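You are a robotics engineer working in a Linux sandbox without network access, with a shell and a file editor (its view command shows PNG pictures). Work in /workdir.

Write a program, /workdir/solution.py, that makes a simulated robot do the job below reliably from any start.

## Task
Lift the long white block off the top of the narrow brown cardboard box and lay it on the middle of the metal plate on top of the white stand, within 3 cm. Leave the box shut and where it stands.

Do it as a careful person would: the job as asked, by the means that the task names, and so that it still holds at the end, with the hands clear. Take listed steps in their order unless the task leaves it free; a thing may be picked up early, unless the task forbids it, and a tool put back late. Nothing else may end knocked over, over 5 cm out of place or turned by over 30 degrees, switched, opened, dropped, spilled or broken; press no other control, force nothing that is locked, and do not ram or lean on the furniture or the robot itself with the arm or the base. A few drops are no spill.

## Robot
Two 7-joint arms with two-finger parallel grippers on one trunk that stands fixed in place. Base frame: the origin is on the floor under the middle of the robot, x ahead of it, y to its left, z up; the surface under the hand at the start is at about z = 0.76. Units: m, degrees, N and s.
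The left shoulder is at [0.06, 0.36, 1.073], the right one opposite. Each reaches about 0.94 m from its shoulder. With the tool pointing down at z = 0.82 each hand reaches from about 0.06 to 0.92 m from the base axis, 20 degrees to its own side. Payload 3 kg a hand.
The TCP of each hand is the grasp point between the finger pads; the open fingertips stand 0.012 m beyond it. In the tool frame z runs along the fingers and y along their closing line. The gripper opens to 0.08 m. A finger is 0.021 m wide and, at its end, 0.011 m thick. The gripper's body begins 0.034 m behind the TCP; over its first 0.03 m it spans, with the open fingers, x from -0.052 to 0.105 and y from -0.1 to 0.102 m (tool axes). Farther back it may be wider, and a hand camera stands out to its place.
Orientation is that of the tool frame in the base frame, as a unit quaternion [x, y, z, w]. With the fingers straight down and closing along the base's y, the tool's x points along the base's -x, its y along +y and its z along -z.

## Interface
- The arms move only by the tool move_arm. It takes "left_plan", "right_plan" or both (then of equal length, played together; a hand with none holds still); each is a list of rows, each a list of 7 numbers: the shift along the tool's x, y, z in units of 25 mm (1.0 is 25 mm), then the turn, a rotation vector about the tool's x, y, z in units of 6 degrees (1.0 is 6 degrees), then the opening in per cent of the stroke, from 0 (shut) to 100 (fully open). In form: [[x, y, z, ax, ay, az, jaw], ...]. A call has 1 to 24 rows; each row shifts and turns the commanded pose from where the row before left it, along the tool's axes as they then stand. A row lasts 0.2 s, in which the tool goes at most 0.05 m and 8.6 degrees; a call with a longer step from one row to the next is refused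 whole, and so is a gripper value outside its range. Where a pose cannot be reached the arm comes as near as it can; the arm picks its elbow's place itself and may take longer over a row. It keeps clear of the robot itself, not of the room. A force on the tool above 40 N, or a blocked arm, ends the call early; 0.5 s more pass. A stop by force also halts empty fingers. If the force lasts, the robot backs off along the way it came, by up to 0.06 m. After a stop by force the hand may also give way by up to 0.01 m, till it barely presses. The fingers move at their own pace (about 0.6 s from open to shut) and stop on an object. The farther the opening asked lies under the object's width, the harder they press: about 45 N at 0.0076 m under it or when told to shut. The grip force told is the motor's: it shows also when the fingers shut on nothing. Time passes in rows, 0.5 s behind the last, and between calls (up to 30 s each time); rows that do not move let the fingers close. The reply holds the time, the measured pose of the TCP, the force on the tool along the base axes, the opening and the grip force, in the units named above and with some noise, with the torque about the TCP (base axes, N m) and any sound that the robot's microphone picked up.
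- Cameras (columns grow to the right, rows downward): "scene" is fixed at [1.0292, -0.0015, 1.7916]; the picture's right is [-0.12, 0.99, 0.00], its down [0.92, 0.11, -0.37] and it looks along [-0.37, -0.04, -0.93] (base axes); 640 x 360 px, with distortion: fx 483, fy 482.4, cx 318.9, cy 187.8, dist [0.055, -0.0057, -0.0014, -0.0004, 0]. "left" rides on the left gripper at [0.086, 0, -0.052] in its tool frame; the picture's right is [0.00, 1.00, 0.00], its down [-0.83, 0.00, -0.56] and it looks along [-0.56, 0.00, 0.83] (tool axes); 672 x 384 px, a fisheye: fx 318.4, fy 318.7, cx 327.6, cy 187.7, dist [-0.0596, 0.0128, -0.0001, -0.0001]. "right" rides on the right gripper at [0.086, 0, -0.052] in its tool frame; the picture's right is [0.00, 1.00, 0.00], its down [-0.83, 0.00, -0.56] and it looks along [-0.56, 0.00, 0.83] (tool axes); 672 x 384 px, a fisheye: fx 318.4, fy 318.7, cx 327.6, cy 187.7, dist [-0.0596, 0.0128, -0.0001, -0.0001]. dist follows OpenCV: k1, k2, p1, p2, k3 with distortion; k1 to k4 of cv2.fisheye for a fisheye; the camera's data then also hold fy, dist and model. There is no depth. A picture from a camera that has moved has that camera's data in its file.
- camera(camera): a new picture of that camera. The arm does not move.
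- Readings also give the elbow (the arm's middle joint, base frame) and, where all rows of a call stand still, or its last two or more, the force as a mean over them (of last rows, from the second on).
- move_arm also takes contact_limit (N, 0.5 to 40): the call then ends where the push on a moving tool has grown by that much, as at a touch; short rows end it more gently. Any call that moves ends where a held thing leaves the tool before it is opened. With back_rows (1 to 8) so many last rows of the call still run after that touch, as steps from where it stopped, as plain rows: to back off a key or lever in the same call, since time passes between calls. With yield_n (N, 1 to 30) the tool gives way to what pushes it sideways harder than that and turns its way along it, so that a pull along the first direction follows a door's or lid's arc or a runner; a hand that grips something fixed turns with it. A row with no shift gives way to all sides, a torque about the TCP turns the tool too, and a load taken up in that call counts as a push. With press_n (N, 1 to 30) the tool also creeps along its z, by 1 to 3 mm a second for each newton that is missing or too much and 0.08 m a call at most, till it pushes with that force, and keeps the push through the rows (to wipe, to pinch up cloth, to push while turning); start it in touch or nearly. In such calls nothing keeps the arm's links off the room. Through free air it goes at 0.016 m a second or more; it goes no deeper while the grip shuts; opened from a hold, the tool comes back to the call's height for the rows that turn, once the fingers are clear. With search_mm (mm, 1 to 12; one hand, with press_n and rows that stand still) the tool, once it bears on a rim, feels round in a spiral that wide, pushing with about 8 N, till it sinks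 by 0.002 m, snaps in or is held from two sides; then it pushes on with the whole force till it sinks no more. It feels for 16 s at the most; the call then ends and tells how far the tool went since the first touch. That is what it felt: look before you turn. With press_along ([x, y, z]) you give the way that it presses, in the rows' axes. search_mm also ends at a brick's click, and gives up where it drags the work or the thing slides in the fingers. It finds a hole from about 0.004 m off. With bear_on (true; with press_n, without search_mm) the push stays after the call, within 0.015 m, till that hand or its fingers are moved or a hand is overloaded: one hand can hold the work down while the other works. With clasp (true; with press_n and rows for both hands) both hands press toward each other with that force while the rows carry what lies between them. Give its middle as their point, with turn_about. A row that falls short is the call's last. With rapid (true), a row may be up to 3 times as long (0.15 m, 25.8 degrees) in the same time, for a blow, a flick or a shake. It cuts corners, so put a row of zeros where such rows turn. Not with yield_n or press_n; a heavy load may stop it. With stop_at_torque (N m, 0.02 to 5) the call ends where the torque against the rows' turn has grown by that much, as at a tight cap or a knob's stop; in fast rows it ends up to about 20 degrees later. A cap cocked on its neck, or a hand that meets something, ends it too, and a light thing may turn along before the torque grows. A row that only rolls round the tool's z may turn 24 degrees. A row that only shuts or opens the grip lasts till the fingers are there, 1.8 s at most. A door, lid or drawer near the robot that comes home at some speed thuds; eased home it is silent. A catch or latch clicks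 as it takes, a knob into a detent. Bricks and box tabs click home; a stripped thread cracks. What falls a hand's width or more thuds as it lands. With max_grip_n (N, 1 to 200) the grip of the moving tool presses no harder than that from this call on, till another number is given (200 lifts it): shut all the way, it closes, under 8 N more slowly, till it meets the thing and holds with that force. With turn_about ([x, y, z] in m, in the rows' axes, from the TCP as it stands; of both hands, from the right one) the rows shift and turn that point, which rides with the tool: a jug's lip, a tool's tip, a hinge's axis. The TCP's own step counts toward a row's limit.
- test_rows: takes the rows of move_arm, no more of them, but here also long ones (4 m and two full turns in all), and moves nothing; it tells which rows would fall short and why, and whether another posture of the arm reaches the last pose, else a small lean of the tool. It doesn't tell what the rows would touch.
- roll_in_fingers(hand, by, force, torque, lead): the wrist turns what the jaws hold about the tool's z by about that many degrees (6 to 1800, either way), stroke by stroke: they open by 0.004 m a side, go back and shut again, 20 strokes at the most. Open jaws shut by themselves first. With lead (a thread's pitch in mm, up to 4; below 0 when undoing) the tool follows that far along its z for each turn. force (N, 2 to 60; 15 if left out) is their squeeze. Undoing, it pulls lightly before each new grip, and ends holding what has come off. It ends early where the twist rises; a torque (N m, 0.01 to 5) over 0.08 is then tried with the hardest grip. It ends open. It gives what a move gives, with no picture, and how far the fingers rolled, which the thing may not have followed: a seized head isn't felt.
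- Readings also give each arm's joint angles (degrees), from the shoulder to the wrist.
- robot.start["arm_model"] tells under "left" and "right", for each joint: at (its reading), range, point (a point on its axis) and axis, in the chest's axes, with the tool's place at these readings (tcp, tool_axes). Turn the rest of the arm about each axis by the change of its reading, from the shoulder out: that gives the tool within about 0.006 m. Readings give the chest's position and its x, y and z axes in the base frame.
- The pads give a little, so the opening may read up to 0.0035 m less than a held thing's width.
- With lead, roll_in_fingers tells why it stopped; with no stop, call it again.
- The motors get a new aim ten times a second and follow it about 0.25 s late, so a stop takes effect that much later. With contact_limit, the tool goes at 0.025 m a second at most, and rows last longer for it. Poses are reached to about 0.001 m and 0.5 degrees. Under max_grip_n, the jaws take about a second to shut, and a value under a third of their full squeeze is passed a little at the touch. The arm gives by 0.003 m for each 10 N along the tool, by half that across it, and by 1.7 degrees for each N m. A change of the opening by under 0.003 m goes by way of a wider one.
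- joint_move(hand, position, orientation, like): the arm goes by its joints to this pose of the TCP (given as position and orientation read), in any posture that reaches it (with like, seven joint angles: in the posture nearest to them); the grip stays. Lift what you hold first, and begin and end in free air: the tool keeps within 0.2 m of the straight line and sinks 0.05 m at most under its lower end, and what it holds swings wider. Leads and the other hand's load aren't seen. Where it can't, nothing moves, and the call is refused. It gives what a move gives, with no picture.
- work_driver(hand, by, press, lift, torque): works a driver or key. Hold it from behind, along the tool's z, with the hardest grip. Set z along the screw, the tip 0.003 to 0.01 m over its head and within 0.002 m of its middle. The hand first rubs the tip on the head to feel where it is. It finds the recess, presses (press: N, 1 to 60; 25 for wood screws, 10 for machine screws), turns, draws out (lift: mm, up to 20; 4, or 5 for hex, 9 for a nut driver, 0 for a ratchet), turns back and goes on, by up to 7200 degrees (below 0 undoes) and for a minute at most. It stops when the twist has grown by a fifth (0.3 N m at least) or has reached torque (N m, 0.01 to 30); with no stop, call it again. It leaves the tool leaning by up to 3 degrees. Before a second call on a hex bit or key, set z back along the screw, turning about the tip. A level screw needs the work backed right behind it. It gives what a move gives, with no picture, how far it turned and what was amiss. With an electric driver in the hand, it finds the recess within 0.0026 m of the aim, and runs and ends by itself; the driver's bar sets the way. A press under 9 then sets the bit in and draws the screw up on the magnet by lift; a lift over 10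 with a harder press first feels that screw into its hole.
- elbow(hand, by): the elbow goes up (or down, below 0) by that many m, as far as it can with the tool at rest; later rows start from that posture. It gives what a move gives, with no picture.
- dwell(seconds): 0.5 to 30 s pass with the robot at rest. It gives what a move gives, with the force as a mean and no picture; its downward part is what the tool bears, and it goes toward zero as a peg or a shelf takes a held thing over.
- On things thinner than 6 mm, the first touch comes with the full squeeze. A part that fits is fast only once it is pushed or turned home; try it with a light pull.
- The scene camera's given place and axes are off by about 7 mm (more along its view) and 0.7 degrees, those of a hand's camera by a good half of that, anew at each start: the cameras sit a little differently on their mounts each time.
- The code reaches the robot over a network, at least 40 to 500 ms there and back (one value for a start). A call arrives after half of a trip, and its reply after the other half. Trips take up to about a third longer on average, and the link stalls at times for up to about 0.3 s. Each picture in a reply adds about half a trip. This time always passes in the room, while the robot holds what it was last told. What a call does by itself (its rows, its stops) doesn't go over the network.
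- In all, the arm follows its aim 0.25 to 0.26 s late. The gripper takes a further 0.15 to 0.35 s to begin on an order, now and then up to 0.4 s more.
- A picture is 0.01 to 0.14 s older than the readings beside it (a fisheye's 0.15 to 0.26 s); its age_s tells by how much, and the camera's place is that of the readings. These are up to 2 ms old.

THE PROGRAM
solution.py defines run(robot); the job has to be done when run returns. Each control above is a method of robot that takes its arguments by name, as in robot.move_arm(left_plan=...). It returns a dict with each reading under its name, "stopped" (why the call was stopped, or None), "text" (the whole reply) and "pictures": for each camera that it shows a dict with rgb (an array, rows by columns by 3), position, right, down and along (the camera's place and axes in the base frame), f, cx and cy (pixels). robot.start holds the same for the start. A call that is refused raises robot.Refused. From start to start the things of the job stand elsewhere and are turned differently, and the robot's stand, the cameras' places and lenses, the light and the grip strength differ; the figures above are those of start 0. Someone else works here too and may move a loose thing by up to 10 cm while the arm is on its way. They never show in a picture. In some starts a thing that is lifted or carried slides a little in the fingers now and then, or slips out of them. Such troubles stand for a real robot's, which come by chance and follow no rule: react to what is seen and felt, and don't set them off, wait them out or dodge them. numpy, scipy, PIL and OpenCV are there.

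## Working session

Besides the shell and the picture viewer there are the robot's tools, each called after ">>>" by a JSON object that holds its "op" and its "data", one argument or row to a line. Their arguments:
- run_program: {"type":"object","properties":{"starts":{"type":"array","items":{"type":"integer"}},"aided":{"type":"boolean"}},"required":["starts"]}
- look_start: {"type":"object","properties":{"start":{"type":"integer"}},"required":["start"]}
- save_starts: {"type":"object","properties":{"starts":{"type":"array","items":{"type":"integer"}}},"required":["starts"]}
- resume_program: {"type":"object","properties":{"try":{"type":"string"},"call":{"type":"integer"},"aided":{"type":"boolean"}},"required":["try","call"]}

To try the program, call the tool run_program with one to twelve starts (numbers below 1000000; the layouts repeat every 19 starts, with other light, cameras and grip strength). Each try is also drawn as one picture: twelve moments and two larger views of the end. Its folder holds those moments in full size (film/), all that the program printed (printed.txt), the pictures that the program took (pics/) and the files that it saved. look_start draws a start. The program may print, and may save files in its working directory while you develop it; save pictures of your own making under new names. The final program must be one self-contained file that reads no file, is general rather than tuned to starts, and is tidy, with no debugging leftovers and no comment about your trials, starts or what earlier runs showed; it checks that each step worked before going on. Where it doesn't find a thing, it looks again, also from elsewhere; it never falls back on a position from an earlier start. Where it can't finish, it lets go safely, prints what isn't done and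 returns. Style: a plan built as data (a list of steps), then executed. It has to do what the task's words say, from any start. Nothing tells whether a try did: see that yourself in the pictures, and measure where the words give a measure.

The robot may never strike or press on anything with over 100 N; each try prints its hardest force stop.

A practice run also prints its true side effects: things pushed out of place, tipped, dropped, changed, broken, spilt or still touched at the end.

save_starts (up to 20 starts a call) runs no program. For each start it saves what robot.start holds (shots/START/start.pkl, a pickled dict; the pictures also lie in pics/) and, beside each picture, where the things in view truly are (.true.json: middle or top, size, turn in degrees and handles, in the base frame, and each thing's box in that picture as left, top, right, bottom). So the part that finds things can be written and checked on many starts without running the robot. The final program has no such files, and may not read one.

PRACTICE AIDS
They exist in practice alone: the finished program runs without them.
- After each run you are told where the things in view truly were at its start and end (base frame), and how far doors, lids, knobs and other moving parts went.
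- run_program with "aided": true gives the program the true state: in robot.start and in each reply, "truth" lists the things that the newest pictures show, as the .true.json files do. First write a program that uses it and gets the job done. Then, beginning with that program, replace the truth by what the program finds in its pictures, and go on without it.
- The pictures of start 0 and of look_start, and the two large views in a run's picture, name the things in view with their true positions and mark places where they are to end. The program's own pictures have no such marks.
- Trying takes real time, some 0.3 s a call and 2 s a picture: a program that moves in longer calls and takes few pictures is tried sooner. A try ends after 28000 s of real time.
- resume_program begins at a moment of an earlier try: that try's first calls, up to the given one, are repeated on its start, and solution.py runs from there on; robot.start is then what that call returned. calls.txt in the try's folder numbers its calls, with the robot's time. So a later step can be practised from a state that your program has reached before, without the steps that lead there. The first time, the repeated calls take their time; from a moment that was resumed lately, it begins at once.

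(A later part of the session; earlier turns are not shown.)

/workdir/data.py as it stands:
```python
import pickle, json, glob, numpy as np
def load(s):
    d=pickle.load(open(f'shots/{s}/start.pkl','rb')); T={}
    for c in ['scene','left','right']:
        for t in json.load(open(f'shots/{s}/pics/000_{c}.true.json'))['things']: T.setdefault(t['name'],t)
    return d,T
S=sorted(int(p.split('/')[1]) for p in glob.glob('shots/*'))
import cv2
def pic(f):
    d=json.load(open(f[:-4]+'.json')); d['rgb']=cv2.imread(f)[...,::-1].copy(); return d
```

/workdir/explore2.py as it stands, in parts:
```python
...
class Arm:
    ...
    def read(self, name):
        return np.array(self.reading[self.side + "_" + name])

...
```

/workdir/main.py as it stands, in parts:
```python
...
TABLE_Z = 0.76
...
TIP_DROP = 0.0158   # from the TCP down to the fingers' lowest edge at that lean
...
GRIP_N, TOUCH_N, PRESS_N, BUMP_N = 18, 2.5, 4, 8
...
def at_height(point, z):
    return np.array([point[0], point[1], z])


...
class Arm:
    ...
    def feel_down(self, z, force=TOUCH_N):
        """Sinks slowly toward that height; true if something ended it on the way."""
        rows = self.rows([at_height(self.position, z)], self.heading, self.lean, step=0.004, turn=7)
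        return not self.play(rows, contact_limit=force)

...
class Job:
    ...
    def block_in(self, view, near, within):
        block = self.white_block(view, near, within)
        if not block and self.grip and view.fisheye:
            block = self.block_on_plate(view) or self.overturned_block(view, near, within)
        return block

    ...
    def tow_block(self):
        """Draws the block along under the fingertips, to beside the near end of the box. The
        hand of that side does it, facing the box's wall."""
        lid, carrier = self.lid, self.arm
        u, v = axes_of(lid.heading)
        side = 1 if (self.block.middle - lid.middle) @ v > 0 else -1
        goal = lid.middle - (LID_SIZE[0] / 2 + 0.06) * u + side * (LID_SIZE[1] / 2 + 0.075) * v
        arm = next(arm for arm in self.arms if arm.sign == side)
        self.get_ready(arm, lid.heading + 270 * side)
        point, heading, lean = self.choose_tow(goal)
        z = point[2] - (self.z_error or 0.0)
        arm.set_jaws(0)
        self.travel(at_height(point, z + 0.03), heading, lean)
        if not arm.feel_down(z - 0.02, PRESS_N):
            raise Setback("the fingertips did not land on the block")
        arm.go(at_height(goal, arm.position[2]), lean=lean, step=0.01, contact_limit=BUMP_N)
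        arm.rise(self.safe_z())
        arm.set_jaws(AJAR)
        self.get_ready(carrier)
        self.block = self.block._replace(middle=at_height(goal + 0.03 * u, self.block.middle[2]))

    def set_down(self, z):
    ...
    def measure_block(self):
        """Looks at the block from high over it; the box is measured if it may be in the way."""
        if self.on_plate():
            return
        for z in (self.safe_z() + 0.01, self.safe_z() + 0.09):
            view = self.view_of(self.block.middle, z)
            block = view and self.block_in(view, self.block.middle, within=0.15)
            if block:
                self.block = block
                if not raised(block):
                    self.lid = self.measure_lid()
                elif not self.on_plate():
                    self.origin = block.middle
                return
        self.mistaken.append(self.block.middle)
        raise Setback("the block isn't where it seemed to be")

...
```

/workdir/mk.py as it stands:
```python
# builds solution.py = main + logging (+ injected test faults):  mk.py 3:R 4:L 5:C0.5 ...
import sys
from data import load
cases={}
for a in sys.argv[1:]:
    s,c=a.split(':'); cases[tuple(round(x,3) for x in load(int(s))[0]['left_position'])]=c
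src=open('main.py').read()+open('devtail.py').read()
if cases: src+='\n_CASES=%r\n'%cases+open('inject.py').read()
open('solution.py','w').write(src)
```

```bash
cd /workdir && grep -A400 INJECT runs/029_start4/log.txt | grep -E "^[a-z]|->|!!|stopped| l \[" | cut -c1-150 | sed -n 1,75p
```

```text
find the block
  -> Seen(middle=array([0.8031, 0.0002, 0.783 ]), heading=87.0, size=(0.117, 0.024), score=0.29061710834503174) 
measure the block
  !! Setback("the block isn't where it seemed to be")
  -> Seen(middle=array([0.8031, 0.0002, 0.783 ]), heading=87.0, size=(0.117, 0.024), score=0.29061710834503174) 
find the block
  -> Seen(middle=array([ 0.7647, -0.0869,  0.8206]), heading=18.861120223999023, size=(0.117, 0.027162846711028255), score=10) 
measure the block
  !! Setback("the block isn't where it seemed to be")
  -> Seen(middle=array([ 0.7647, -0.0869,  0.8206]), heading=18.861120223999023, size=(0.117, 0.027162846711028255), score=10) 
find the block
  -> Seen(middle=array([ 0.8549, -0.0883,  0.8   ]), heading=0.0, size=(0.117, 0.024), score=0.2932581901550293) 
measure the block
  !! Setback("the block isn't where it seemed to be")
  -> Seen(middle=array([ 0.8549, -0.0883,  0.8   ]), heading=0.0, size=(0.117, 0.024), score=0.2932581901550293) 
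find the block
  -> Seen(middle=array([ 0.8048, -0.1853,  0.783 ]), heading=87.0, size=(0.117, 0.024), score=0.30150508880615234) 
measure the block
  !! Setback("the block isn't where it seemed to be")
  -> Seen(middle=array([ 0.8048, -0.1853,  0.783 ]), heading=87.0, size=(0.117, 0.024), score=0.30150508880615234) 
find the block
  !! Setback("the block isn't seen")
  -> Seen(middle=array([ 0.8048, -0.1853,  0.783 ]), heading=87.0, size=(0.117, 0.024), score=0.30150508880615234) 
find the block
  -> Seen(middle=array([0.78  , 0.0896, 0.783 ]), heading=-36.0, size=(0.117, 0.024), score=0.29501640796661377) 
measure the block
  -> Seen(middle=array([0.8374, 0.1033, 0.783 ]), heading=60.0, size=(0.117, 0.024), score=0.3372494578361511) Seen(middle=array([0.652 , 0.0051, 0.88
make room to grip it
   mv 455.9 l [0.5616, 0.24, 1.1498] 0.0798 0.1  [([0.761, -0.096, 0.83], 0.882)]
   mv 459.4 l [0.5614, 0.2403, 1.1495] 0.0001 11.4  [([0.761, -0.096, 0.83], 0.882)]
   mv 462.1 l [0.8234, 0.0863, 1.0077] 0.0001 11.3  [([0.761, -0.096, 0.83], 0.882)]
   mv 470.5 l [0.8285, 0.0884, 0.8172] 0.0001 11.8  [([0.761, -0.096, 0.83], 0.882)]
   mv 473.9 l [0.8305, 0.0881, 0.7757] 0.0001 11.6 stopped in row 13 (left hand): the force on the tool changed by as much as  [([0.761, -0.096, 0.83]
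   mv 478.1 l [0.753, 0.0969, 0.7755] 0.0001 11.5 stopped in row 9 (left hand): the force on the tool changed by as much as w [([0.761, -0.096, 0.83],
  !! Setback("stopped in row 9 (left hand): the force on the tool changed by as much as was asked; the commanded pose now lies on the row's line, as f
choose an arm
   mv 480.3 l [0.7535, 0.0956, 1.008] 0.0001 11.3  [([0.761, -0.096, 0.83], 0.882)]
   mv 483.4 l [0.5617, 0.241, 1.1496] 0.0001 11.7  [([0.761, -0.096, 0.83], 0.882)]
   mv 489.2 l [0.4749, 0.3749, 1.1795] 0.0001 11.9  [([0.761, -0.096, 0.83], 0.882)]
   mv 493.2 l [0.42, 0.4584, 1.1992] 0.0001 11.7  [([0.761, -0.096, 0.83], 0.882)]
measure the plate
  -> Seen(middle=array([ 0.8918, -0.1906,  0.9332]), heading=-0.20064346106819206, size=(0.18, 0.18), score=9.546889976322332)
find the block
  -> Seen(middle=array([ 0.7685, -0.1047,  0.8169]), heading=173.4159164428711, size=(0.117, 0.027564722040682093), score=2) Seen(middle=array([0.652 
measure the block
  !! Setback("the block isn't where it seemed to be")
  -> Seen(middle=array([ 0.7685, -0.1047,  0.8169]), heading=173.4159164428711, size=(0.117, 0.027564722040682093), score=2) Seen(middle=array([0.652 
find the block
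  -> Seen(middle=array([0.6635, 0.1001, 0.8   ]), heading=9.0, size=(0.117, 0.024), score=0.32592710852622986) Seen(middle=array([0.652 , 0.0051, 0.88
measure the block
  -> Seen(middle=array([0.7597, 0.1455, 0.783 ]), heading=24.0, size=(0.117, 0.024), score=0.31513965129852295) Seen(middle=array([0.652 , 0.0051, 0.8
make room to grip it
   mv 641.5 l [0.5057, 0.3249, 1.1689] 0.0001 11.9  [([0.761, -0.096, 0.83], 0.882)]
   mv 645.3 l [0.5586, 0.2405, 1.1488] 0.0001 11.4  [([0.761, -0.096, 0.83], 0.882)]
   mv 646.7 l [0.5589, 0.2408, 1.1486] 0.0001 11.8  [([0.761, -0.096, 0.83], 0.882)]
   mv 649.1 l [0.7401, 0.1373, 1.0098] 0.0001 11.5  [([0.761, -0.096, 0.83], 0.882)]
   mv 657.5 l [0.7438, 0.1404, 0.8149] 0.0001 11.3  [([0.761, -0.096, 0.83], 0.882)]
   mv 660.9 l [0.7434, 0.1394, 0.7759] 0.0001 11.3 stopped in row 12 (left hand): the force on the tool changed by as much as  [([0.761, -0.096, 0.83]
   mv 665.7 l [0.6516, 0.1342, 0.7756] 0.0001 11.3 stopped in row 11 (left hand): the force on the tool changed by as much as  [([0.761, -0.096, 0.83]
  !! Setback("stopped in row 11 (left hand): the force on the tool changed by as much as was asked; the commanded pose now lies on the row's line, as 
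choose an arm
   mv 667.7 l [0.6525, 0.1334, 1.0053] 0.0001 11.8  [([0.761, -0.096, 0.83], 0.882)]
   mv 670.3 l [0.5618, 0.2409, 1.1493] 0.0001 12.0  [([0.761, -0.096, 0.83], 0.882)]
   mv 676.0 l [0.4726, 0.3751, 1.1808] 0.0001 11.6  [([0.761, -0.096, 0.83], 0.882)]
   mv 679.8 l [0.4188, 0.4584, 1.2004] 0.0001 11.6  [([0.761, -0.096, 0.83], 0.882)]
measure the plate
  -> Seen(middle=array([ 0.892 , -0.1904,  0.9329]), heading=-0.4056461974943273, size=(0.18, 0.18), score=9.325881861383035)
find the block
  !! Setback("the block isn't seen")
  -> Seen(middle=array([0.7597, 0.1455, 0.783 ]), heading=24.0, size=(0.117, 0.024), score=0.31513965129852295) Seen(middle=array([0.652 , 0.0051, 0.8
find the block
  -> Seen(middle=array([ 0.7624, -0.0896,  0.8265]), heading=19.98910140991211, size=(0.117, 0.026687529992571606), score=10) Seen(middle=array([0.652
measure the block
  !! Setback("the block isn't where it seemed to be")
  -> Seen(middle=array([ 0.7624, -0.0896,  0.8265]), heading=19.98910140991211, size=(0.117, 0.026687529992571606), score=10) Seen(middle=array([0.652
```

View /workdir/runs/029_start4/film.png

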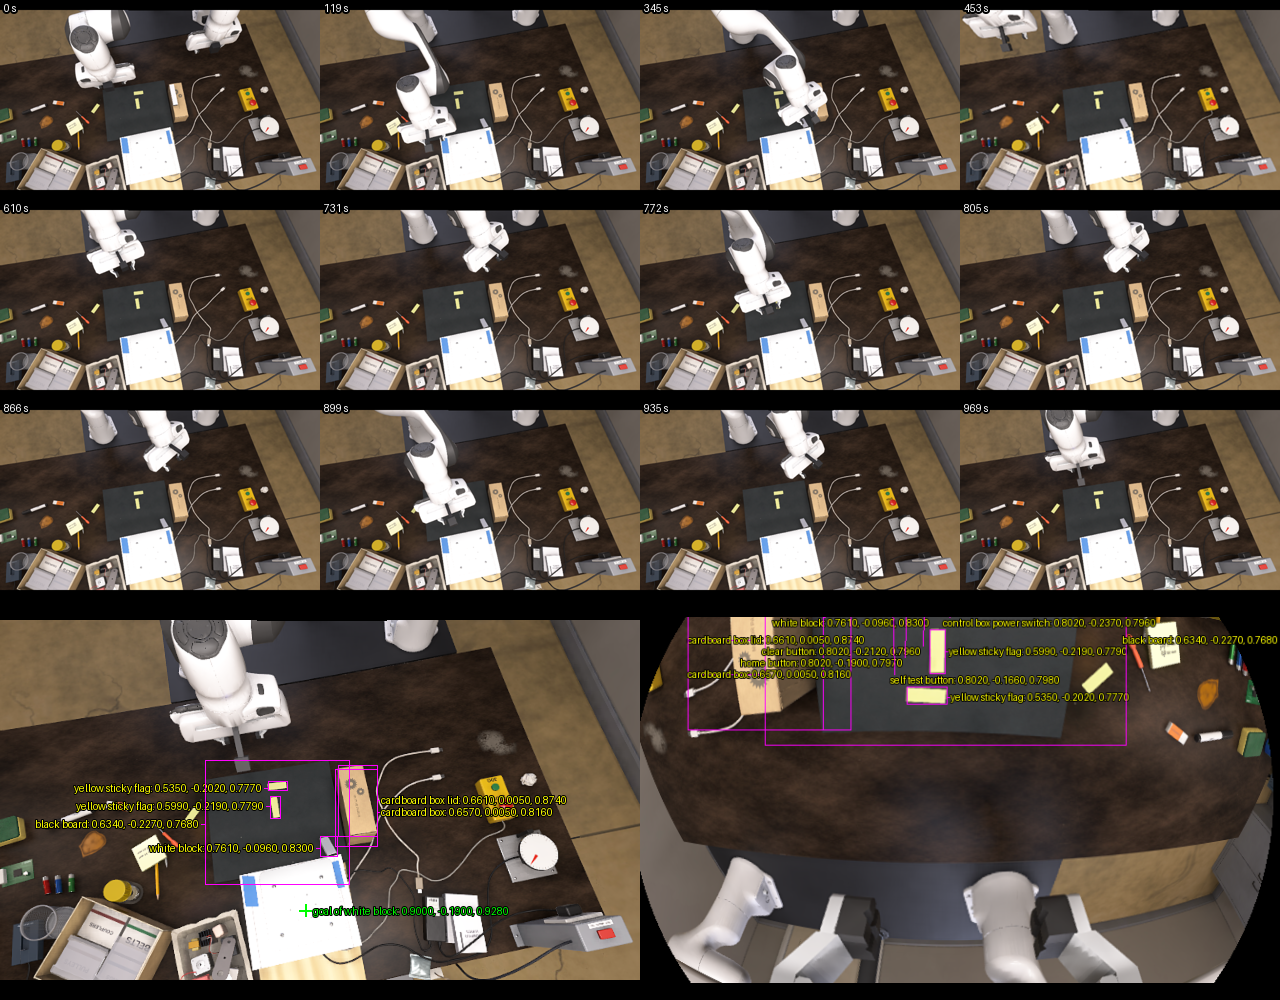

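```bash
cd /workdir && python3 - <<'E'
s=open('main.py').read()
def rep(a,b):
    global s
    assert s.count(a)==1,a
    s=s.replace(a,b)
rep('''        if not arm.feel_down(z - 0.02, PRESS_N):
''','''        if not arm.feel_down(max(z - 0.02, TABLE_Z + TIP_DROP + 0.006), PRESS_N):
''')
rep('''        self.block = self.block._replace(middle=at_height(goal + 0.03 * u, self.block.middle[2]))
''','''        self.block = self.block._replace(middle=self.block.middle + at_height(goal - point, 0))
''')
rep('''        """Looks at the block from high over it; the box is measured if it may be in the way."""
''','''        """Looks at the block from high over it. A fallen block may show only faintly, so this
        look has to agree with the one before. The box is measured if it may be in the way."""
''')
rep("self.block_in(view, self.block.middle, within=0.15)","self.block_in(view, self.block.middle, within=0.04 if self.grip else 0.15)")
open('main.py','w').write(s)
E
grep -A400 INJECT runs/029_start7/log.txt | grep -E "^[a-z]|->|!!|stopped" | cut -c1-190 | sed -n 1,30p; python3 mk.py 0:R6 7:L3 16:C0.35 2:R3
```

```text
find the block
  -> Seen(middle=array([0.7324, 0.17  , 0.7981]), heading=30.770240783691406, size=(0.117, 0.024935650792854168), score=23) 
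measure the block
  -> Seen(middle=array([0.7335, 0.1706, 0.7895]), heading=30.390710830688477, size=(0.117, 0.024156868249866424), score=20) Seen(middle=array([0.6586, 0.0589, 0.8784]), heading=-3.0, size=(0
make room to grip it
   mv 75.7 l [0.7171, 0.1625, 0.7942] 0.0 21.3 stopped in row 12 (left hand): the force on the tool changed by as much as  [([0.731, 0.168, 0.774], 0.79)]
get over the block
  !! OutOfReach("the hand can't get at the block where it lies")
  -> Seen(middle=array([0.6831, 0.1629, 0.8068]), heading=13.966184616088867, size=(0.117, 0.024009217843864266), score=22) Seen(middle=array([0.6587, 0.0609, 0.8784]), heading=-3.0, size=(0
find the block
  -> Seen(middle=array([0.6933, 0.1566, 0.794 ]), heading=17.46162986755371, size=(0.117, 0.02566999020846574), score=24) Seen(middle=array([0.6587, 0.0609, 0.8784]), heading=-3.0, size=(0.1
measure the block
  -> Seen(middle=array([0.6948, 0.163 , 0.7873]), heading=15.074509620666504, size=(0.117, 0.025166465214910276), score=20) Seen(middle=array([0.6586, 0.0589, 0.8784]), heading=-3.0, size=(0
make room to grip it
   mv 145.3 l [0.6761, 0.1598, 0.7906] 0.0 14.3 stopped in row 12 (left hand): the force on the tool changed by as much as  [([0.693, 0.156, 0.772], 0.787)]
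get over the block
  -> Seen(middle=array([0.5263, 0.1701, 0.7776]), heading=179.70848083496094, size=(0.117, 0.024483222211337672), score=22) Seen(middle=array([0.6586, 0.0589, 0.8784]), heading=-3.0, size=(0
reach the block
   mv 194.5 r [0.5276, 0.1709, 0.7803] 0.0549 0.1 stopped in row 17 (right hand): the force on the tool changed by as much as [([0.524, 0.167, 0.768], 0.776)]
grip the block
lift the block
  -> held [0.0003 0.0003] sag 0.0025 zerr 0.0024576202684409854
carry the block
lay the block on the plate
   mv 208.9 r [0.8963, -0.1371, 0.9483] 0.0144 16.4 stopped in row 10 (right hand): the force on the tool changed by as much as [([0.895, -0.137, 0.937], 0.948)]
check where it lies
  -> Seen(middle=array([ 0.8959, -0.1365,  0.9466]), heading=15.0, size=(0.117, 0.024), score=0.8854823112487793) Seen(middle=array([0.6586, 0.0589, 0.8784]), heading=-3.0, size=(0.196, 0.07
withdraw
```

>>> {"op": "run_program", "data": {
  "starts": [0,7,16,2],
  "aided": true
}}

```text
start 0: the program ran to its end; ended at 136 s after 75 calls; force stops 0; side effects: none; picture: runs/030_start0/film.png
truly, at the start (base frame, m): white block middle [0.705, 0.092, 0.883]; mounting plate top [0.9, -0.09, 0.928], turned -90.0 degrees; cardboard box lid middle [0.661, 0.105, 0.874], turned to -0.0 degrees (shut 0.0, open 150.0); yellow sticky flag middle [0.535, -0.102, 0.777], turned 85.0 degrees; yellow sticky flag middle [0.599, -0.119, 0.779], turned 178.0 degrees; black board middle [0.634, -0.127, 0.768], turned -92.0 degrees; cardboard box middle [0.657, 0.105, 0.816], turned -93.0 degrees
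truly, at the end (base frame, m): white block middle [0.897, -0.089, 0.94]; mounting plate top [0.9, -0.09, 0.928], turned -90.0 degrees; yellow sticky flag middle [0.599, -0.119, 0.779], turned 178.0 degrees; yellow sticky flag middle [0.535, -0.102, 0.777], turned 85.0 degrees; black board middle [0.634, -0.127, 0.768], turned -92.0 degrees; yellow sticky flag middle [0.574, -0.368, 0.76], turned 138.0 degrees; small screwdriver middle [0.613, -0.444, 0.767], turned -53.0 degrees; control box power switch middle [0.802, -0.137, 0.796], turned to 9.0 degrees (shut -9.0, open 9.0); clear button middle [0.802, -0.112, 0.796], slid to -0.0 (shut 0.0, open 0.002)
truly, parts that move: cardboard box lid turns from 0 (shut) to 150 (open) degrees: -0 at the start, -0 to -0 on the way, -0 at the end; control box power switch turns from -9 (shut) to 9 (open) degrees: 9 at the start, 9 to 9 on the way, 9 at the end; self test button slides from 0 (shut) to 2 (open) mm: -0 at the start, -0 to -0 on the way, -0 at the end; home button slides from 0 (shut) to 2 (open) mm: -0 at the start, -0 to -0 on the way, -0 at the end; clear button slides from 0 (shut) to 2 (open) mm: -0 at the start, -0 to -0 on the way, -0 at the end
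Could not carry the block: test release R6.
The block lies 0.3 cm from the plate's middle.
Done.

start 7: the program ran to its end; ended at 150 s after 82 calls; force stops 0; side effects: none; picture: runs/030_start7/film.png
truly, at the start (base frame, m): white block middle [0.706, 0.034, 0.883]; mounting plate top [0.9, -0.14, 0.928], turned -90.0 degrees; cardboard box lid middle [0.661, 0.055, 0.874], turned to -0.0 degrees (shut 0.0, open 150.0); yellow sticky flag middle [0.599, -0.169, 0.779], turned 178.0 degrees; yellow sticky flag middle [0.535, -0.152, 0.777], turned 85.0 degrees; black board middle [0.634, -0.177, 0.768], turned -92.0 degrees; cardboard box middle [0.657, 0.055, 0.816], turned -93.0 degrees; usb lead middle [0.666, 0.204, 0.764]; yellow sticky flag middle [0.574, -0.418, 0.76], turned 138.0 degrees; data plug middle [0.612, 0.355, 0.764], turned 30.0 degrees; red stop knob middle [0.742, 0.47, 0.819], slid to 0.0 (shut 0.0, open 0.007); data lead middle [0.767, 0.142, 0.766]; jog button middle [0.68, 0.47, 0.803], slid to -0.0 (shut 0.0, open 0.003); small screwdriver middle [0.613, -0.494, 0.767], turned -53.0 degrees; flat usb plug middle [0.516, 0.356, 0.764], turned -5.0 degrees
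truly, at the end (base frame, m): white block middle [0.897, -0.136, 0.936]; mounting plate top [0.9, -0.14, 0.928], turned -90.0 degrees; yellow sticky flag middle [0.599, -0.169, 0.779], turned 178.0 degrees; yellow sticky flag middle [0.535, -0.152, 0.777], turned 85.0 degrees; black board middle [0.634, -0.177, 0.768], turned -92.0 degrees; cardboard box lid middle [0.661, 0.055, 0.874], turned to -0.0 degrees (shut 0.0, open 150.0); yellow sticky flag middle [0.574, -0.418, 0.76], turned 138.0 degrees; control box power switch middle [0.802, -0.187, 0.796], turned to 9.0 degrees (shut -9.0, open 9.0); clear button middle [0.802, -0.162, 0.796], slid to -0.0 (shut 0.0, open 0.002); home button middle [0.802, -0.14, 0.797], slid to -0.0 (shut 0.0, open 0.002); self test button middle [0.802, -0.116, 0.798], slid to -0.0 (shut 0.0, open 0.002)
truly, parts that move: cardboard box lid turns from 0 (shut) to 150 (open) degrees: -0 at the start, -0 to -0 on the way, -0 at the end; red stop knob slides from 0 (shut) to 7 (open) mm: 0 at the start, 0 to 0 on the way, 0 at the end; jog button slides from 0 (shut) to 3 (open) mm: -0 at the start, -0 to -0 on the way, -0 at the end; control box power switch turns from -9 (shut) to 9 (open) degrees: 9 at the start, 9 to 9 on the way, 9 at the end; self test button slides from 0 (shut) to 2 (open) mm: -0 at the start, -0 to -0 on the way, -0 at the end; home button slides from 0 (shut) to 2 (open) mm: -0 at the start, -0 to -0 on the way, -0 at the end; clear button slides from 0 (shut) to 2 (open) mm: -0 at the start, -0 to -0 on the way, -0 at the end
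Could not carry the block: test release L3.
The block lies 0.2 cm from the plate's middle.
Done.

start 16: the program ran to its end; ended at 822 s after 385 calls; force stops 0; side effects: white block was dropped, not set down; picture: runs/030_start16/film.png
truly, at the start (base frame, m): white block middle [0.712, 0.093, 0.883]; mounting plate top [0.9, -0.09, 0.928], turned -90.0 degrees; cardboard box lid middle [0.661, 0.105, 0.874], turned to -0.0 degrees (shut 0.0, open 150.0); cardboard box middle [0.657, 0.105, 0.816], turned -93.0 degrees; usb lead middle [0.666, 0.254, 0.764]; data lead middle [0.767, 0.192, 0.766]; yellow sticky flag middle [0.599, -0.119, 0.779], turned 178.0 degrees; data plug middle [0.612, 0.405, 0.764], turned 30.0 degrees; black board middle [0.634, -0.127, 0.768], turned -92.0 degrees; flat usb plug middle [0.516, 0.406, 0.764], turned -5.0 degrees; yellow sticky flag middle [0.535, -0.102, 0.777], turned 85.0 degrees; yellow sticky flag middle [0.574, -0.368, 0.76], turned 138.0 degrees
truly, at the end (base frame, m): white block middle [0.755, 0.039, 0.835]; mounting plate top [0.9, -0.09, 0.928], turned -90.0 degrees; yellow sticky flag middle [0.599, -0.119, 0.779], turned 178.0 degrees; yellow sticky flag middle [0.535, -0.102, 0.777], turned 85.0 degrees; black board middle [0.634, -0.127, 0.768], turned -92.0 degrees; yellow sticky flag middle [0.574, -0.368, 0.76], turned 138.0 degrees; small screwdriver middle [0.613, -0.444, 0.767], turned -53.0 degrees; control box power switch middle [0.802, -0.137, 0.796], turned to 9.0 degrees (shut -9.0, open 9.0); flat usb plug middle [0.516, 0.406, 0.764], turned -5.0 degrees; clear button middle [0.802, -0.112, 0.796], slid to -0.0 (shut 0.0, open 0.002)
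truly, parts that move: cardboard box lid turns from 0 (shut) to 150 (open) degrees: -0 at the start, -0 to -0 on the way, -0 at the end; control box power switch turns from -9 (shut) to 9 (open) degrees: 9 at the start, 9 to 9 on the way, 9 at the end; self test button slides from 0 (shut) to 2 (open) mm: -0 at the start, -0 to -0 on the way, -0 at the end; home button slides from 0 (shut) to 2 (open) mm: -0 at the start, -0 to -0 on the way, -0 at the end; clear button slides from 0 (shut) to 2 (open) mm: -0 at the start, -0 to -0 on the way, -0 at the end
Could not carry the block: test release C0.35.
Could not measure the block: the block isn't where it seemed to be.
Could not find the block: the block isn't seen.
Could not measure the block: the block isn't where it seemed to be.
Could not find the block: the block isn't seen.
Could not find the block: the block isn't seen.
Could not find the block: the block isn't seen.
Could not measure the block: the block isn't where it seemed to be.
Could not find the block: the block isn't seen.
Could not measure the block: the block isn't where it seemed to be.
Could not find the block: the block isn't seen.
Could not measure the block: the block isn't where it seemed to be.
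Could not find the block: the block isn't seen.
Not done: find the block, measure the block, make room to grip it, get over the block, reach the block, grip the block, lift the block, carry the block, lay the block on the plate, check where it lies, withdraw.

start 2: the program ran to its end; ended at 145 s after 78 calls; force stops 1, the hardest at 40 N; side effects: none; picture: runs/030_start2/film.png
truly, at the start (base frame, m): white block middle [0.618, 0.079, 0.883]; mounting plate top [0.9, -0.14, 0.928], turned -90.0 degrees; cardboard box lid middle [0.661, 0.055, 0.874], turned to -0.0 degrees (shut 0.0, open 150.0); flat usb plug middle [0.516, 0.356, 0.764], turned -5.0 degrees; cardboard box middle [0.657, 0.055, 0.816], turned -93.0 degrees; usb lead middle [0.666, 0.204, 0.764]; data plug middle [0.612, 0.356, 0.764], turned 30.0 degrees; yellow sticky flag middle [0.599, -0.169, 0.779], turned 178.0 degrees; yellow sticky flag middle [0.535, -0.152, 0.777], turned 85.0 degrees
truly, at the end (base frame, m): white block middle [0.896, -0.14, 0.94]; mounting plate top [0.9, -0.14, 0.928], turned -90.0 degrees; yellow sticky flag middle [0.599, -0.169, 0.779], turned 178.0 degrees; yellow sticky flag middle [0.535, -0.152, 0.777], turned 85.0 degrees; black board middle [0.634, -0.177, 0.768], turned -92.0 degrees; cardboard box lid middle [0.661, 0.055, 0.874], turned to -0.0 degrees (shut 0.0, open 150.0); yellow sticky flag middle [0.574, -0.418, 0.76], turned 138.0 degrees; control box power switch middle [0.802, -0.186, 0.796], turned to 9.0 degrees (shut -9.0, open 9.0); clear button middle [0.802, -0.162, 0.796], slid to -0.0 (shut 0.0, open 0.002); home button middle [0.802, -0.14, 0.797], slid to -0.0 (shut 0.0, open 0.002);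 self test button middle [0.802, -0.116, 0.798], slid to -0.0 (shut 0.0, open 0.002)
truly, parts that move: cardboard box lid turns from 0 (shut) to 150 (open) degrees: -0 at the start, -0 to -0 on the way, -0 at the end; self test button slides from 0 (shut) to 2 (open) mm: -0 at the start, -0 to -0 on the way, -0 at the end; home button slides from 0 (shut) to 2 (open) mm: -0 at the start, -0 to -0 on the way, -0 at the end; clear button slides from 0 (shut) to 2 (open) mm: -0 at the start, -0 to -0 on the way, -0 at the end; control box power switch turns from -9 (shut) to 9 (open) degrees: 9 at the start, 9 to 9 on the way, 9 at the end
Could not carry the block: test release R3.
The block lies 0.3 cm from the plate's middle.
Done.
```

```bash
cd /workdir && grep -A400 INJECT runs/030_start2/log.txt | grep -v camera | cut -c1-215 | sed -n 8,62p
```

```text
   mv 40.6 r [0.6135, 0.0176, 1.0061] 0.0547 0.1  [([0.614, -0.027, 0.789], 0.802)]
   mv 42.6 r [0.5742, -0.008, 1.0865] 0.0547 0.0  [([0.614, -0.027, 0.789], 0.802)]
  -> Seen(middle=array([ 0.6077, -0.0227,  0.8086]), heading=7.569962501525879, size=(0.117, 0.016210944640598874), score=19) 
measure the block
   mv 44.5 r [0.5643, -0.0474, 1.0188] 0.0547 0.1  [([0.614, -0.027, 0.789], 0.802)]
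   mv 46.6 r [0.5734, 0.0511, 1.1177] 0.0547 0.1  [([0.614, -0.027, 0.789], 0.802)]
  -> Seen(middle=array([ 0.6075, -0.0232,  0.8088]), heading=7.592111110687256, size=(0.117, 0.016009981878324274), score=17) Seen(middle=array([0.6485, 0.0607, 0.8788]), heading=-3.0, size=(0.196, 0.071), score=0.6
make room to grip it
   mv 50.1 r [0.5559, -0.2405, 1.1495] 0.0547 0.0  [([0.614, -0.027, 0.789], 0.802)]
   mv 55.6 r [0.5598, -0.2396, 1.1491] 0.0547 0.2  [([0.614, -0.027, 0.789], 0.802)]
   mv 60.5 r [0.5611, -0.2398, 1.149] 0.0547 0.2  [([0.614, -0.027, 0.789], 0.802)]
   mv 63.2 r [0.5609, -0.2395, 1.149] 0.0 7.9  [([0.614, -0.027, 0.789], 0.802)]
   mv 65.6 r [0.5907, -0.0281, 1.0074] 0.0 8.0  [([0.614, -0.027, 0.789], 0.802)]
   mv 72.5 r [0.586, -0.0262, 0.8504] 0.0 8.0  [([0.614, -0.027, 0.789], 0.802)]
   mv 75.5 r [0.5867, -0.0268, 0.816] 0.0 8.3 stopped in row 11 (right hand): the force on the tool changed by as much as [([0.615, -0.027, 0.789], 0.802)]
   mv 80.4 r [0.4847, -0.042, 0.8161] 0.0 7.8  [([0.513, -0.043, 0.791], 0.806)]
   mv 82.2 r [0.4838, -0.0411, 1.0057] 0.0 7.4  [([0.513, -0.044, 0.789], 0.802)]
   mv 83.5 r [0.4839, -0.0409, 1.0058] 0.0543 0.0  [([0.513, -0.044, 0.789], 0.802)]
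   mv 86.5 r [0.5591, -0.2397, 1.1503] 0.0543 0.0  [([0.513, -0.044, 0.789], 0.802)]
   mv 92.8 r [0.5599, -0.2406, 1.1501] 0.0543 0.0  [([0.513, -0.044, 0.789], 0.802)]
   mv 96.7 r [0.56, -0.2409, 1.1502] 0.0543 0.1  [([0.513, -0.044, 0.789], 0.802)]
   mv 99.6 r [0.4662, -0.0654, 1.017] 0.0543 0.0  [([0.513, -0.044, 0.789], 0.802)]
   mv 102.0 r [0.5726, 0.0541, 1.1191] 0.0543 0.1  [([0.513, -0.044, 0.789], 0.802)]
get over the block
   mv 105.0 r [0.4773, -0.0453, 1.0054] 0.0543 0.0  [([0.513, -0.044, 0.789], 0.802)]
   mv 111.4 r [0.4779, -0.0439, 0.8637] 0.0543 0.1  [([0.513, -0.044, 0.789], 0.802)]
  -> Seen(middle=array([ 0.5084, -0.0379,  0.8044]), heading=7.650677680969238, size=(0.117, 0.01609629165927695), score=24) Seen(middle=array([0.6485, 0.0607, 0.8788]), heading=-3.0, size=(0.196, 0.071), score=0.61
reach the block
   mv 112.9 r [0.5084, -0.038, 0.8638] 0.0543 0.0  [([0.513, -0.044, 0.789], 0.802)]
   mv 117.5 r [0.5081, -0.0384, 0.7928] 0.0543 0.0 stopped in row 20 (right hand): the force on the tool passed its limit at 4 [([0.513, -0.044, 0.789], 0.802)]
   mv 118.4 r [0.509, -0.0375, 0.7947] 0.0543 0.0  [([0.513, -0.044, 0.789], 0.802)]
grip the block
   mv 120.9 r [0.509, -0.0375, 0.7946] 0.0128 14.6  [([0.512, -0.037, 0.79], 0.804)]
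lift the block
   mv 123.5 r [0.5078, -0.0381, 0.9746] 0.0127 14.6  [([0.511, -0.038, 0.97], 0.984)]
  -> held [-0.0012  0.006 ] sag 0.0015 zerr 0.0015837824226186958
carry the block
   mv 127.8 r [0.8909, -0.1397, 0.9748] 0.0127 13.5  [([0.894, -0.139, 0.97], 0.985)]
lay the block on the plate
   mv 130.3 r [0.8926, -0.1397, 0.9458] 0.0127 14.5 stopped in row 9 (right hand): the force on the tool changed by as much as  [([0.896, -0.139, 0.941], 0.956)]
   mv 132.2 r [0.8922, -0.1406, 0.9457] 0.0547 0.0  [([0.896, -0.14, 0.94], 0.953)]
   mv 133.5 r [0.8931, -0.1413, 0.9855] 0.0547 0.1  [([0.896, -0.14, 0.94], 0.953)]
check where it lies
   mv 135.1 r [0.8932, -0.1411, 1.0067] 0.0799 0.2  [([0.896, -0.14, 0.94], 0.953)]
   mv 137.4 r [0.8345, -0.2735, 1.0578] 0.0799 0.1  [([0.896, -0.14, 0.94], 0.953)]
  -> Seen(middle=array([ 0.8904, -0.1313,  0.9522]), heading=15.0, size=(0.117, 0.016), score=0.8370410203933716) Seen(middle=array([0.6485, 0.0607, 0.8788]), heading=-3.0, size=(0.196, 0.071), score=0.6187572479248
withdraw
   mv 143.2 r [0.559, -0.2397, 1.1488] 0.0799 0.0  [([0.896, -0.14, 0.94], 0.953)]
   mv 144.9 r [0.56, -0.2418, 1.1502] 0.0799 0.1  [([0.896, -0.14, 0.94], 0.953)]
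```

```bash
cd /workdir && sed -i 's/self.heading, self.lean, step=0.004, turn=7)/self.heading, self.lean, step=0.002, turn=7)/' main.py && grep -n "step=0.002" main.py && python3 mk.py 2:R3 11:C0.8 21:M0,0
```

```text
379:        rows = self.rows([at_height(self.position, z)], self.heading, self.lean, step=0.002, turn=7)
```

>>> {"op": "run_program", "data": {
  "starts": [2,11,21],
  "aided": true
}}

```text
start 2: the program ran to its end; ended at 154 s after 77 calls; force stops 0; side effects: none; picture: runs/031_start2/film.png
truly, at the start (base frame, m): white block middle [0.618, 0.079, 0.883]; mounting plate top [0.9, -0.14, 0.928], turned -90.0 degrees; cardboard box lid middle [0.661, 0.055, 0.874], turned to -0.0 degrees (shut 0.0, open 150.0); flat usb plug middle [0.516, 0.356, 0.764], turned -5.0 degrees; cardboard box middle [0.657, 0.055, 0.816], turned -93.0 degrees; usb lead middle [0.666, 0.204, 0.764]; data plug middle [0.612, 0.356, 0.764], turned 30.0 degrees; yellow sticky flag middle [0.599, -0.169, 0.779], turned 178.0 degrees; yellow sticky flag middle [0.535, -0.152, 0.777], turned 85.0 degrees
truly, at the end (base frame, m): white block middle [0.896, -0.14, 0.936]; mounting plate top [0.9, -0.14, 0.928], turned -90.0 degrees; yellow sticky flag middle [0.599, -0.169, 0.779], turned 178.0 degrees; yellow sticky flag middle [0.535, -0.152, 0.777], turned 85.0 degrees; black board middle [0.634, -0.176, 0.768], turned -92.0 degrees; cardboard box lid middle [0.661, 0.055, 0.874], turned to -0.0 degrees (shut 0.0, open 150.0); yellow sticky flag middle [0.574, -0.418, 0.76], turned 138.0 degrees; control box power switch middle [0.802, -0.186, 0.796], turned to 9.0 degrees (shut -9.0, open 9.0); clear button middle [0.802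, -0.162, 0.796], slid to -0.0 (shut 0.0, open 0.002); home button middle [0.802, -0.14, 0.797], slid to -0.0 (shut 0.0, open 0.002); self test button middle [0.802, -0.116, 0.798], slid to -0.0 (shut 0.0, open 0.002)
truly, parts that move: cardboard box lid turns from 0 (shut) to 150 (open) degrees: -0 at the start, -0 to -0 on the way, -0 at the end; self test button slides from 0 (shut) to 2 (open) mm: -0 at the start, -0 to -0 on the way, -0 at the end; home button slides from 0 (shut) to 2 (open) mm: -0 at the start, -0 to -0 on the way, -0 at the end; clear button slides from 0 (shut) to 2 (open) mm: -0 at the start, -0 to -0 on the way, -0 at the end; control box power switch turns from -9 (shut) to 9 (open) degrees: 9 at the start, 9 to 9 on the way, 9 at the end
Could not carry the block: test release R3.
The block lies 0.0 cm from the plate's middle.
Done.

start 11: the program ran to its end; ended at 109 s after 59 calls; force stops 0; side effects: none; picture: runs/031_start11/film.png
truly, at the start (base frame, m): white block middle [0.634, 0.188, 0.883]; mounting plate top [0.9, 0.01, 0.928], turned -90.0 degrees; cardboard box lid middle [0.661, 0.205, 0.874], turned to -0.0 degrees (shut 0.0, open 150.0); cardboard box middle [0.657, 0.205, 0.816], turned -93.0 degrees; yellow sticky flag middle [0.574, -0.268, 0.76], turned 138.0 degrees; flat usb plug middle [0.516, 0.506, 0.764], turned -5.0 degrees; yellow sticky flag middle [0.535, -0.002, 0.777], turned 85.0 degrees; yellow sticky flag middle [0.599, -0.019, 0.779], turned 178.0 degrees; usb lead middle [0.666, 0.354, 0.764]
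truly, at the end (base frame, m): white block middle [0.898, 0.016, 0.936]; mounting plate top [0.9, 0.01, 0.928], turned -90.0 degrees; cardboard box lid middle [0.661, 0.205, 0.874], turned to -0.0 degrees (shut 0.0, open 150.0); cardboard box middle [0.657, 0.205, 0.816], turned -93.0 degrees; usb lead middle [0.666, 0.354, 0.764]; data lead middle [0.767, 0.293, 0.766]; eraser middle [0.5, -0.47, 0.766], turned -110.0 degrees; yellow sticky flag middle [0.535, -0.002, 0.777], turned 85.0 degrees
truly, parts that move: cardboard box lid turns from 0 (shut) to 150 (open) degrees: -0 at the start, -0 to -0 on the way, -0 at the end; self test button slides from 0 (shut) to 2 (open) mm: -0 at the start, -0 to -0 on the way, -0 at the end; home button slides from 0 (shut) to 2 (open) mm: -0 at the start, -0 to -0 on the way, -0 at the end; clear button slides from 0 (shut) to 2 (open) mm: -0 at the start, -0 to -0 on the way, -0 at the end; control box power switch turns from -9 (shut) to 9 (open) degrees: 9 at the start, 9 to 9 on the way, 9 at the end
Could not carry the block: test release C0.8.
The block lies 0.8 cm from the plate's middle.
Done.

start 21: the program ran to its end; ended at 61 s after 32 calls; force stops 0; side effects: none; picture: runs/031_start21/film.png
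truly, at the start (base frame, m): white block middle [0.618, 0.079, 0.883]; mounting plate top [0.9, -0.14, 0.928], turned -90.0 degrees; cardboard box lid middle [0.661, 0.055, 0.874], turned to -0.0 degrees (shut 0.0, open 150.0); cardboard box middle [0.657, 0.055, 0.816], turned -93.0 degrees; yellow sticky flag middle [0.535, -0.152, 0.777], turned 85.0 degrees; yellow sticky flag middle [0.599, -0.169, 0.779], turned 178.0 degrees; black board middle [0.634, -0.177, 0.768], turned -92.0 degrees; usb lead middle [0.666, 0.204, 0.764]
truly, at the end (base frame, m): white block middle [0.895, -0.139, 0.936]; mounting plate top [0.9, -0.14, 0.928], turned -90.0 degrees; yellow sticky flag middle [0.599, -0.169, 0.779], turned 178.0 degrees; yellow sticky flag middle [0.535, -0.152, 0.777], turned 85.0 degrees; black board middle [0.634, -0.177, 0.768], turned -92.0 degrees; cardboard box lid middle [0.661, 0.055, 0.874], turned to -0.0 degrees (shut 0.0, open 150.0); yellow sticky flag middle [0.574, -0.418, 0.76], turned 138.0 degrees; control box power switch middle [0.802, -0.187, 0.796], turned to 9.0 degrees (shut -9.0, open 9.0); clear button middle [0.802, -0.162, 0.796], slid to -0.0 (shut 0.0, open 0.002); home button middle [0.802, -0.14, 0.797], slid to -0.0 (shut 0.0, open 0.002); self test button middle [0.802, -0.116, 0.798], slid to -0.0 (shut 0.0, open 0.002)
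truly, parts that move: cardboard box lid turns from 0 (shut) to 150 (open) degrees: -0 at the start, -0 to -0 on the way, -0 at the end; self test button slides from 0 (shut) to 2 (open) mm: -0 at the start, -0 to -0 on the way, -0 at the end; home button slides from 0 (shut) to 2 (open) mm: -0 at the start, -0 to -0 on the way, -0 at the end; clear button slides from 0 (shut) to 2 (open) mm: -0 at the start, -0 to -0 on the way, -0 at the end; control box power switch turns from -9 (shut) to 9 (open) degrees: 9 at the start, 9 to 9 on the way, 9 at the end
The block lies 0.3 cm from the plate's middle.
Done.
```

```bash
cd /workdir && for s in 2 11 21; do echo == $s; grep -A4 -E "^(reach the|lay the)" runs/031_start$s/log.txt | grep -E "^[rl]|mv" | cut -c1-105; done; cp main.py solution.py; cp main.py final_v4.py; grep -n -i -E "_log|inject|truth|open\(" solution.py; python3 -m pyflakes solution.py 2>&1 | head; awk '{ if (length($0)>120) print FILENAME": "FNR }' solution.py; md5sum solution.py
```

```text
== 2
reach the block
   mv 22.1 r [0.6146, 0.0862, 0.9478] 0.0536 0.0  [([0.618, 0.079, 0.883], 0.891)]
   mv 27.7 r [0.6134, 0.0857, 0.9017] 0.0536 0.0  [([0.618, 0.079, 0.883], 0.891)]
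   mv 29.9 r [0.6135, 0.0858, 0.8907] 0.0536 0.1 stopped in row 8 (right hand): the force on the tool cha
   mv 30.8 r [0.6129, 0.086, 0.8917] 0.0536 0.1  [([0.618, 0.079, 0.883], 0.891)]
reach the block
   mv 118.3 r [0.5058, -0.0377, 0.8547] 0.0547 0.0  [([0.513, -0.042, 0.785], 0.793)]
   mv 123.8 r [0.5053, -0.0372, 0.8084] 0.0547 0.1  [([0.513, -0.042, 0.785], 0.793)]
   mv 126.6 r [0.5041, -0.0371, 0.7929] 0.0547 0.1 stopped in row 10 (right hand): the force on the tool 
   mv 127.5 r [0.5073, -0.0372, 0.7942] 0.0547 0.0  [([0.513, -0.042, 0.785], 0.793)]
lay the block on the plate
   mv 141.2 r [0.8924, -0.1411, 0.9449] 0.0187 15.1 stopped in row 18 (right hand): the force on the tool
   mv 142.6 r [0.8924, -0.1411, 0.9448] 0.0542 0.1  [([0.896, -0.14, 0.936], 0.944)]
   mv 143.9 r [0.8908, -0.1404, 0.9837] 0.0542 0.1  [([0.896, -0.14, 0.936], 0.944)]
== 11
reach the block
   mv 21.1 l [0.6258, 0.1945, 0.9381] 0.0539 0.0  [([0.634, 0.188, 0.883], 0.891)]
   mv 26.6 l [0.6245, 0.1944, 0.8916] 0.0539 0.1  [([0.634, 0.188, 0.883], 0.891)]
   mv 27.8 l [0.6256, 0.1947, 0.8905] 0.0539 0.0 stopped in row 3 (left hand): the force on the tool chan
   mv 28.6 l [0.6264, 0.1941, 0.8925] 0.0539 0.0  [([0.634, 0.188, 0.883], 0.891)]
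reach the block
   mv 76.5 l [0.8459, 0.0591, 0.9909] 0.0543 0.0  [([0.851, 0.049, 0.936], 0.944)]
   mv 82.0 l [0.845, 0.0592, 0.9438] 0.0543 0.1  [([0.851, 0.049, 0.936], 0.944)]
   mv 83.1 l [0.845, 0.0592, 0.9438] 0.0546 0.1 stopped in row 3 (left hand): the force on the tool chang
   mv 84.0 l [0.8456, 0.0593, 0.9446] 0.0545 0.1  [([0.851, 0.049, 0.936], 0.944)]
lay the block on the plate
   mv 94.1 l [0.8905, 0.0189, 0.9446] 0.0193 14.5 stopped in row 18 (left hand): the force on the tool ch
   mv 95.5 l [0.8905, 0.0189, 0.9445] 0.0541 0.1  [([0.898, 0.016, 0.936], 0.944)]
   mv 96.8 l [0.8912, 0.0205, 0.9853] 0.0541 0.1  [([0.898, 0.016, 0.936], 0.944)]
== 21
reach the block
   mv 25.2 r [0.6166, 0.083, 0.9454] 0.0539 0.0  [([0.618, 0.079, 0.883], 0.891)]
   mv 30.9 r [0.6172, 0.0804, 0.8964] 0.0539 0.1  [([0.618, 0.079, 0.883], 0.891)]
   mv 32.7 r [0.617, 0.0808, 0.8908] 0.0538 0.1 stopped in row 5 (right hand): the force on the tool chan
   mv 33.8 r [0.6176, 0.0809, 0.8919] 0.0542 0.1  [([0.618, 0.079, 0.883], 0.891)]
lay the block on the plate
   mv 46.7 r [0.8951, -0.1393, 0.9448] 0.0188 15.0 stopped in row 19 (right hand): the force on the tool 
   mv 48.2 r [0.895, -0.1394, 0.9445] 0.0549 0.1  [([0.895, -0.139, 0.936], 0.944)]
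   mv 49.7 r [0.8948, -0.1398, 0.9839] 0.0549 0.0  [([0.895, -0.139, 0.936], 0.944)]
python3.13: No module named pyflakes
2209c2f699419afe513f7ee7319922d4  solution.py
```

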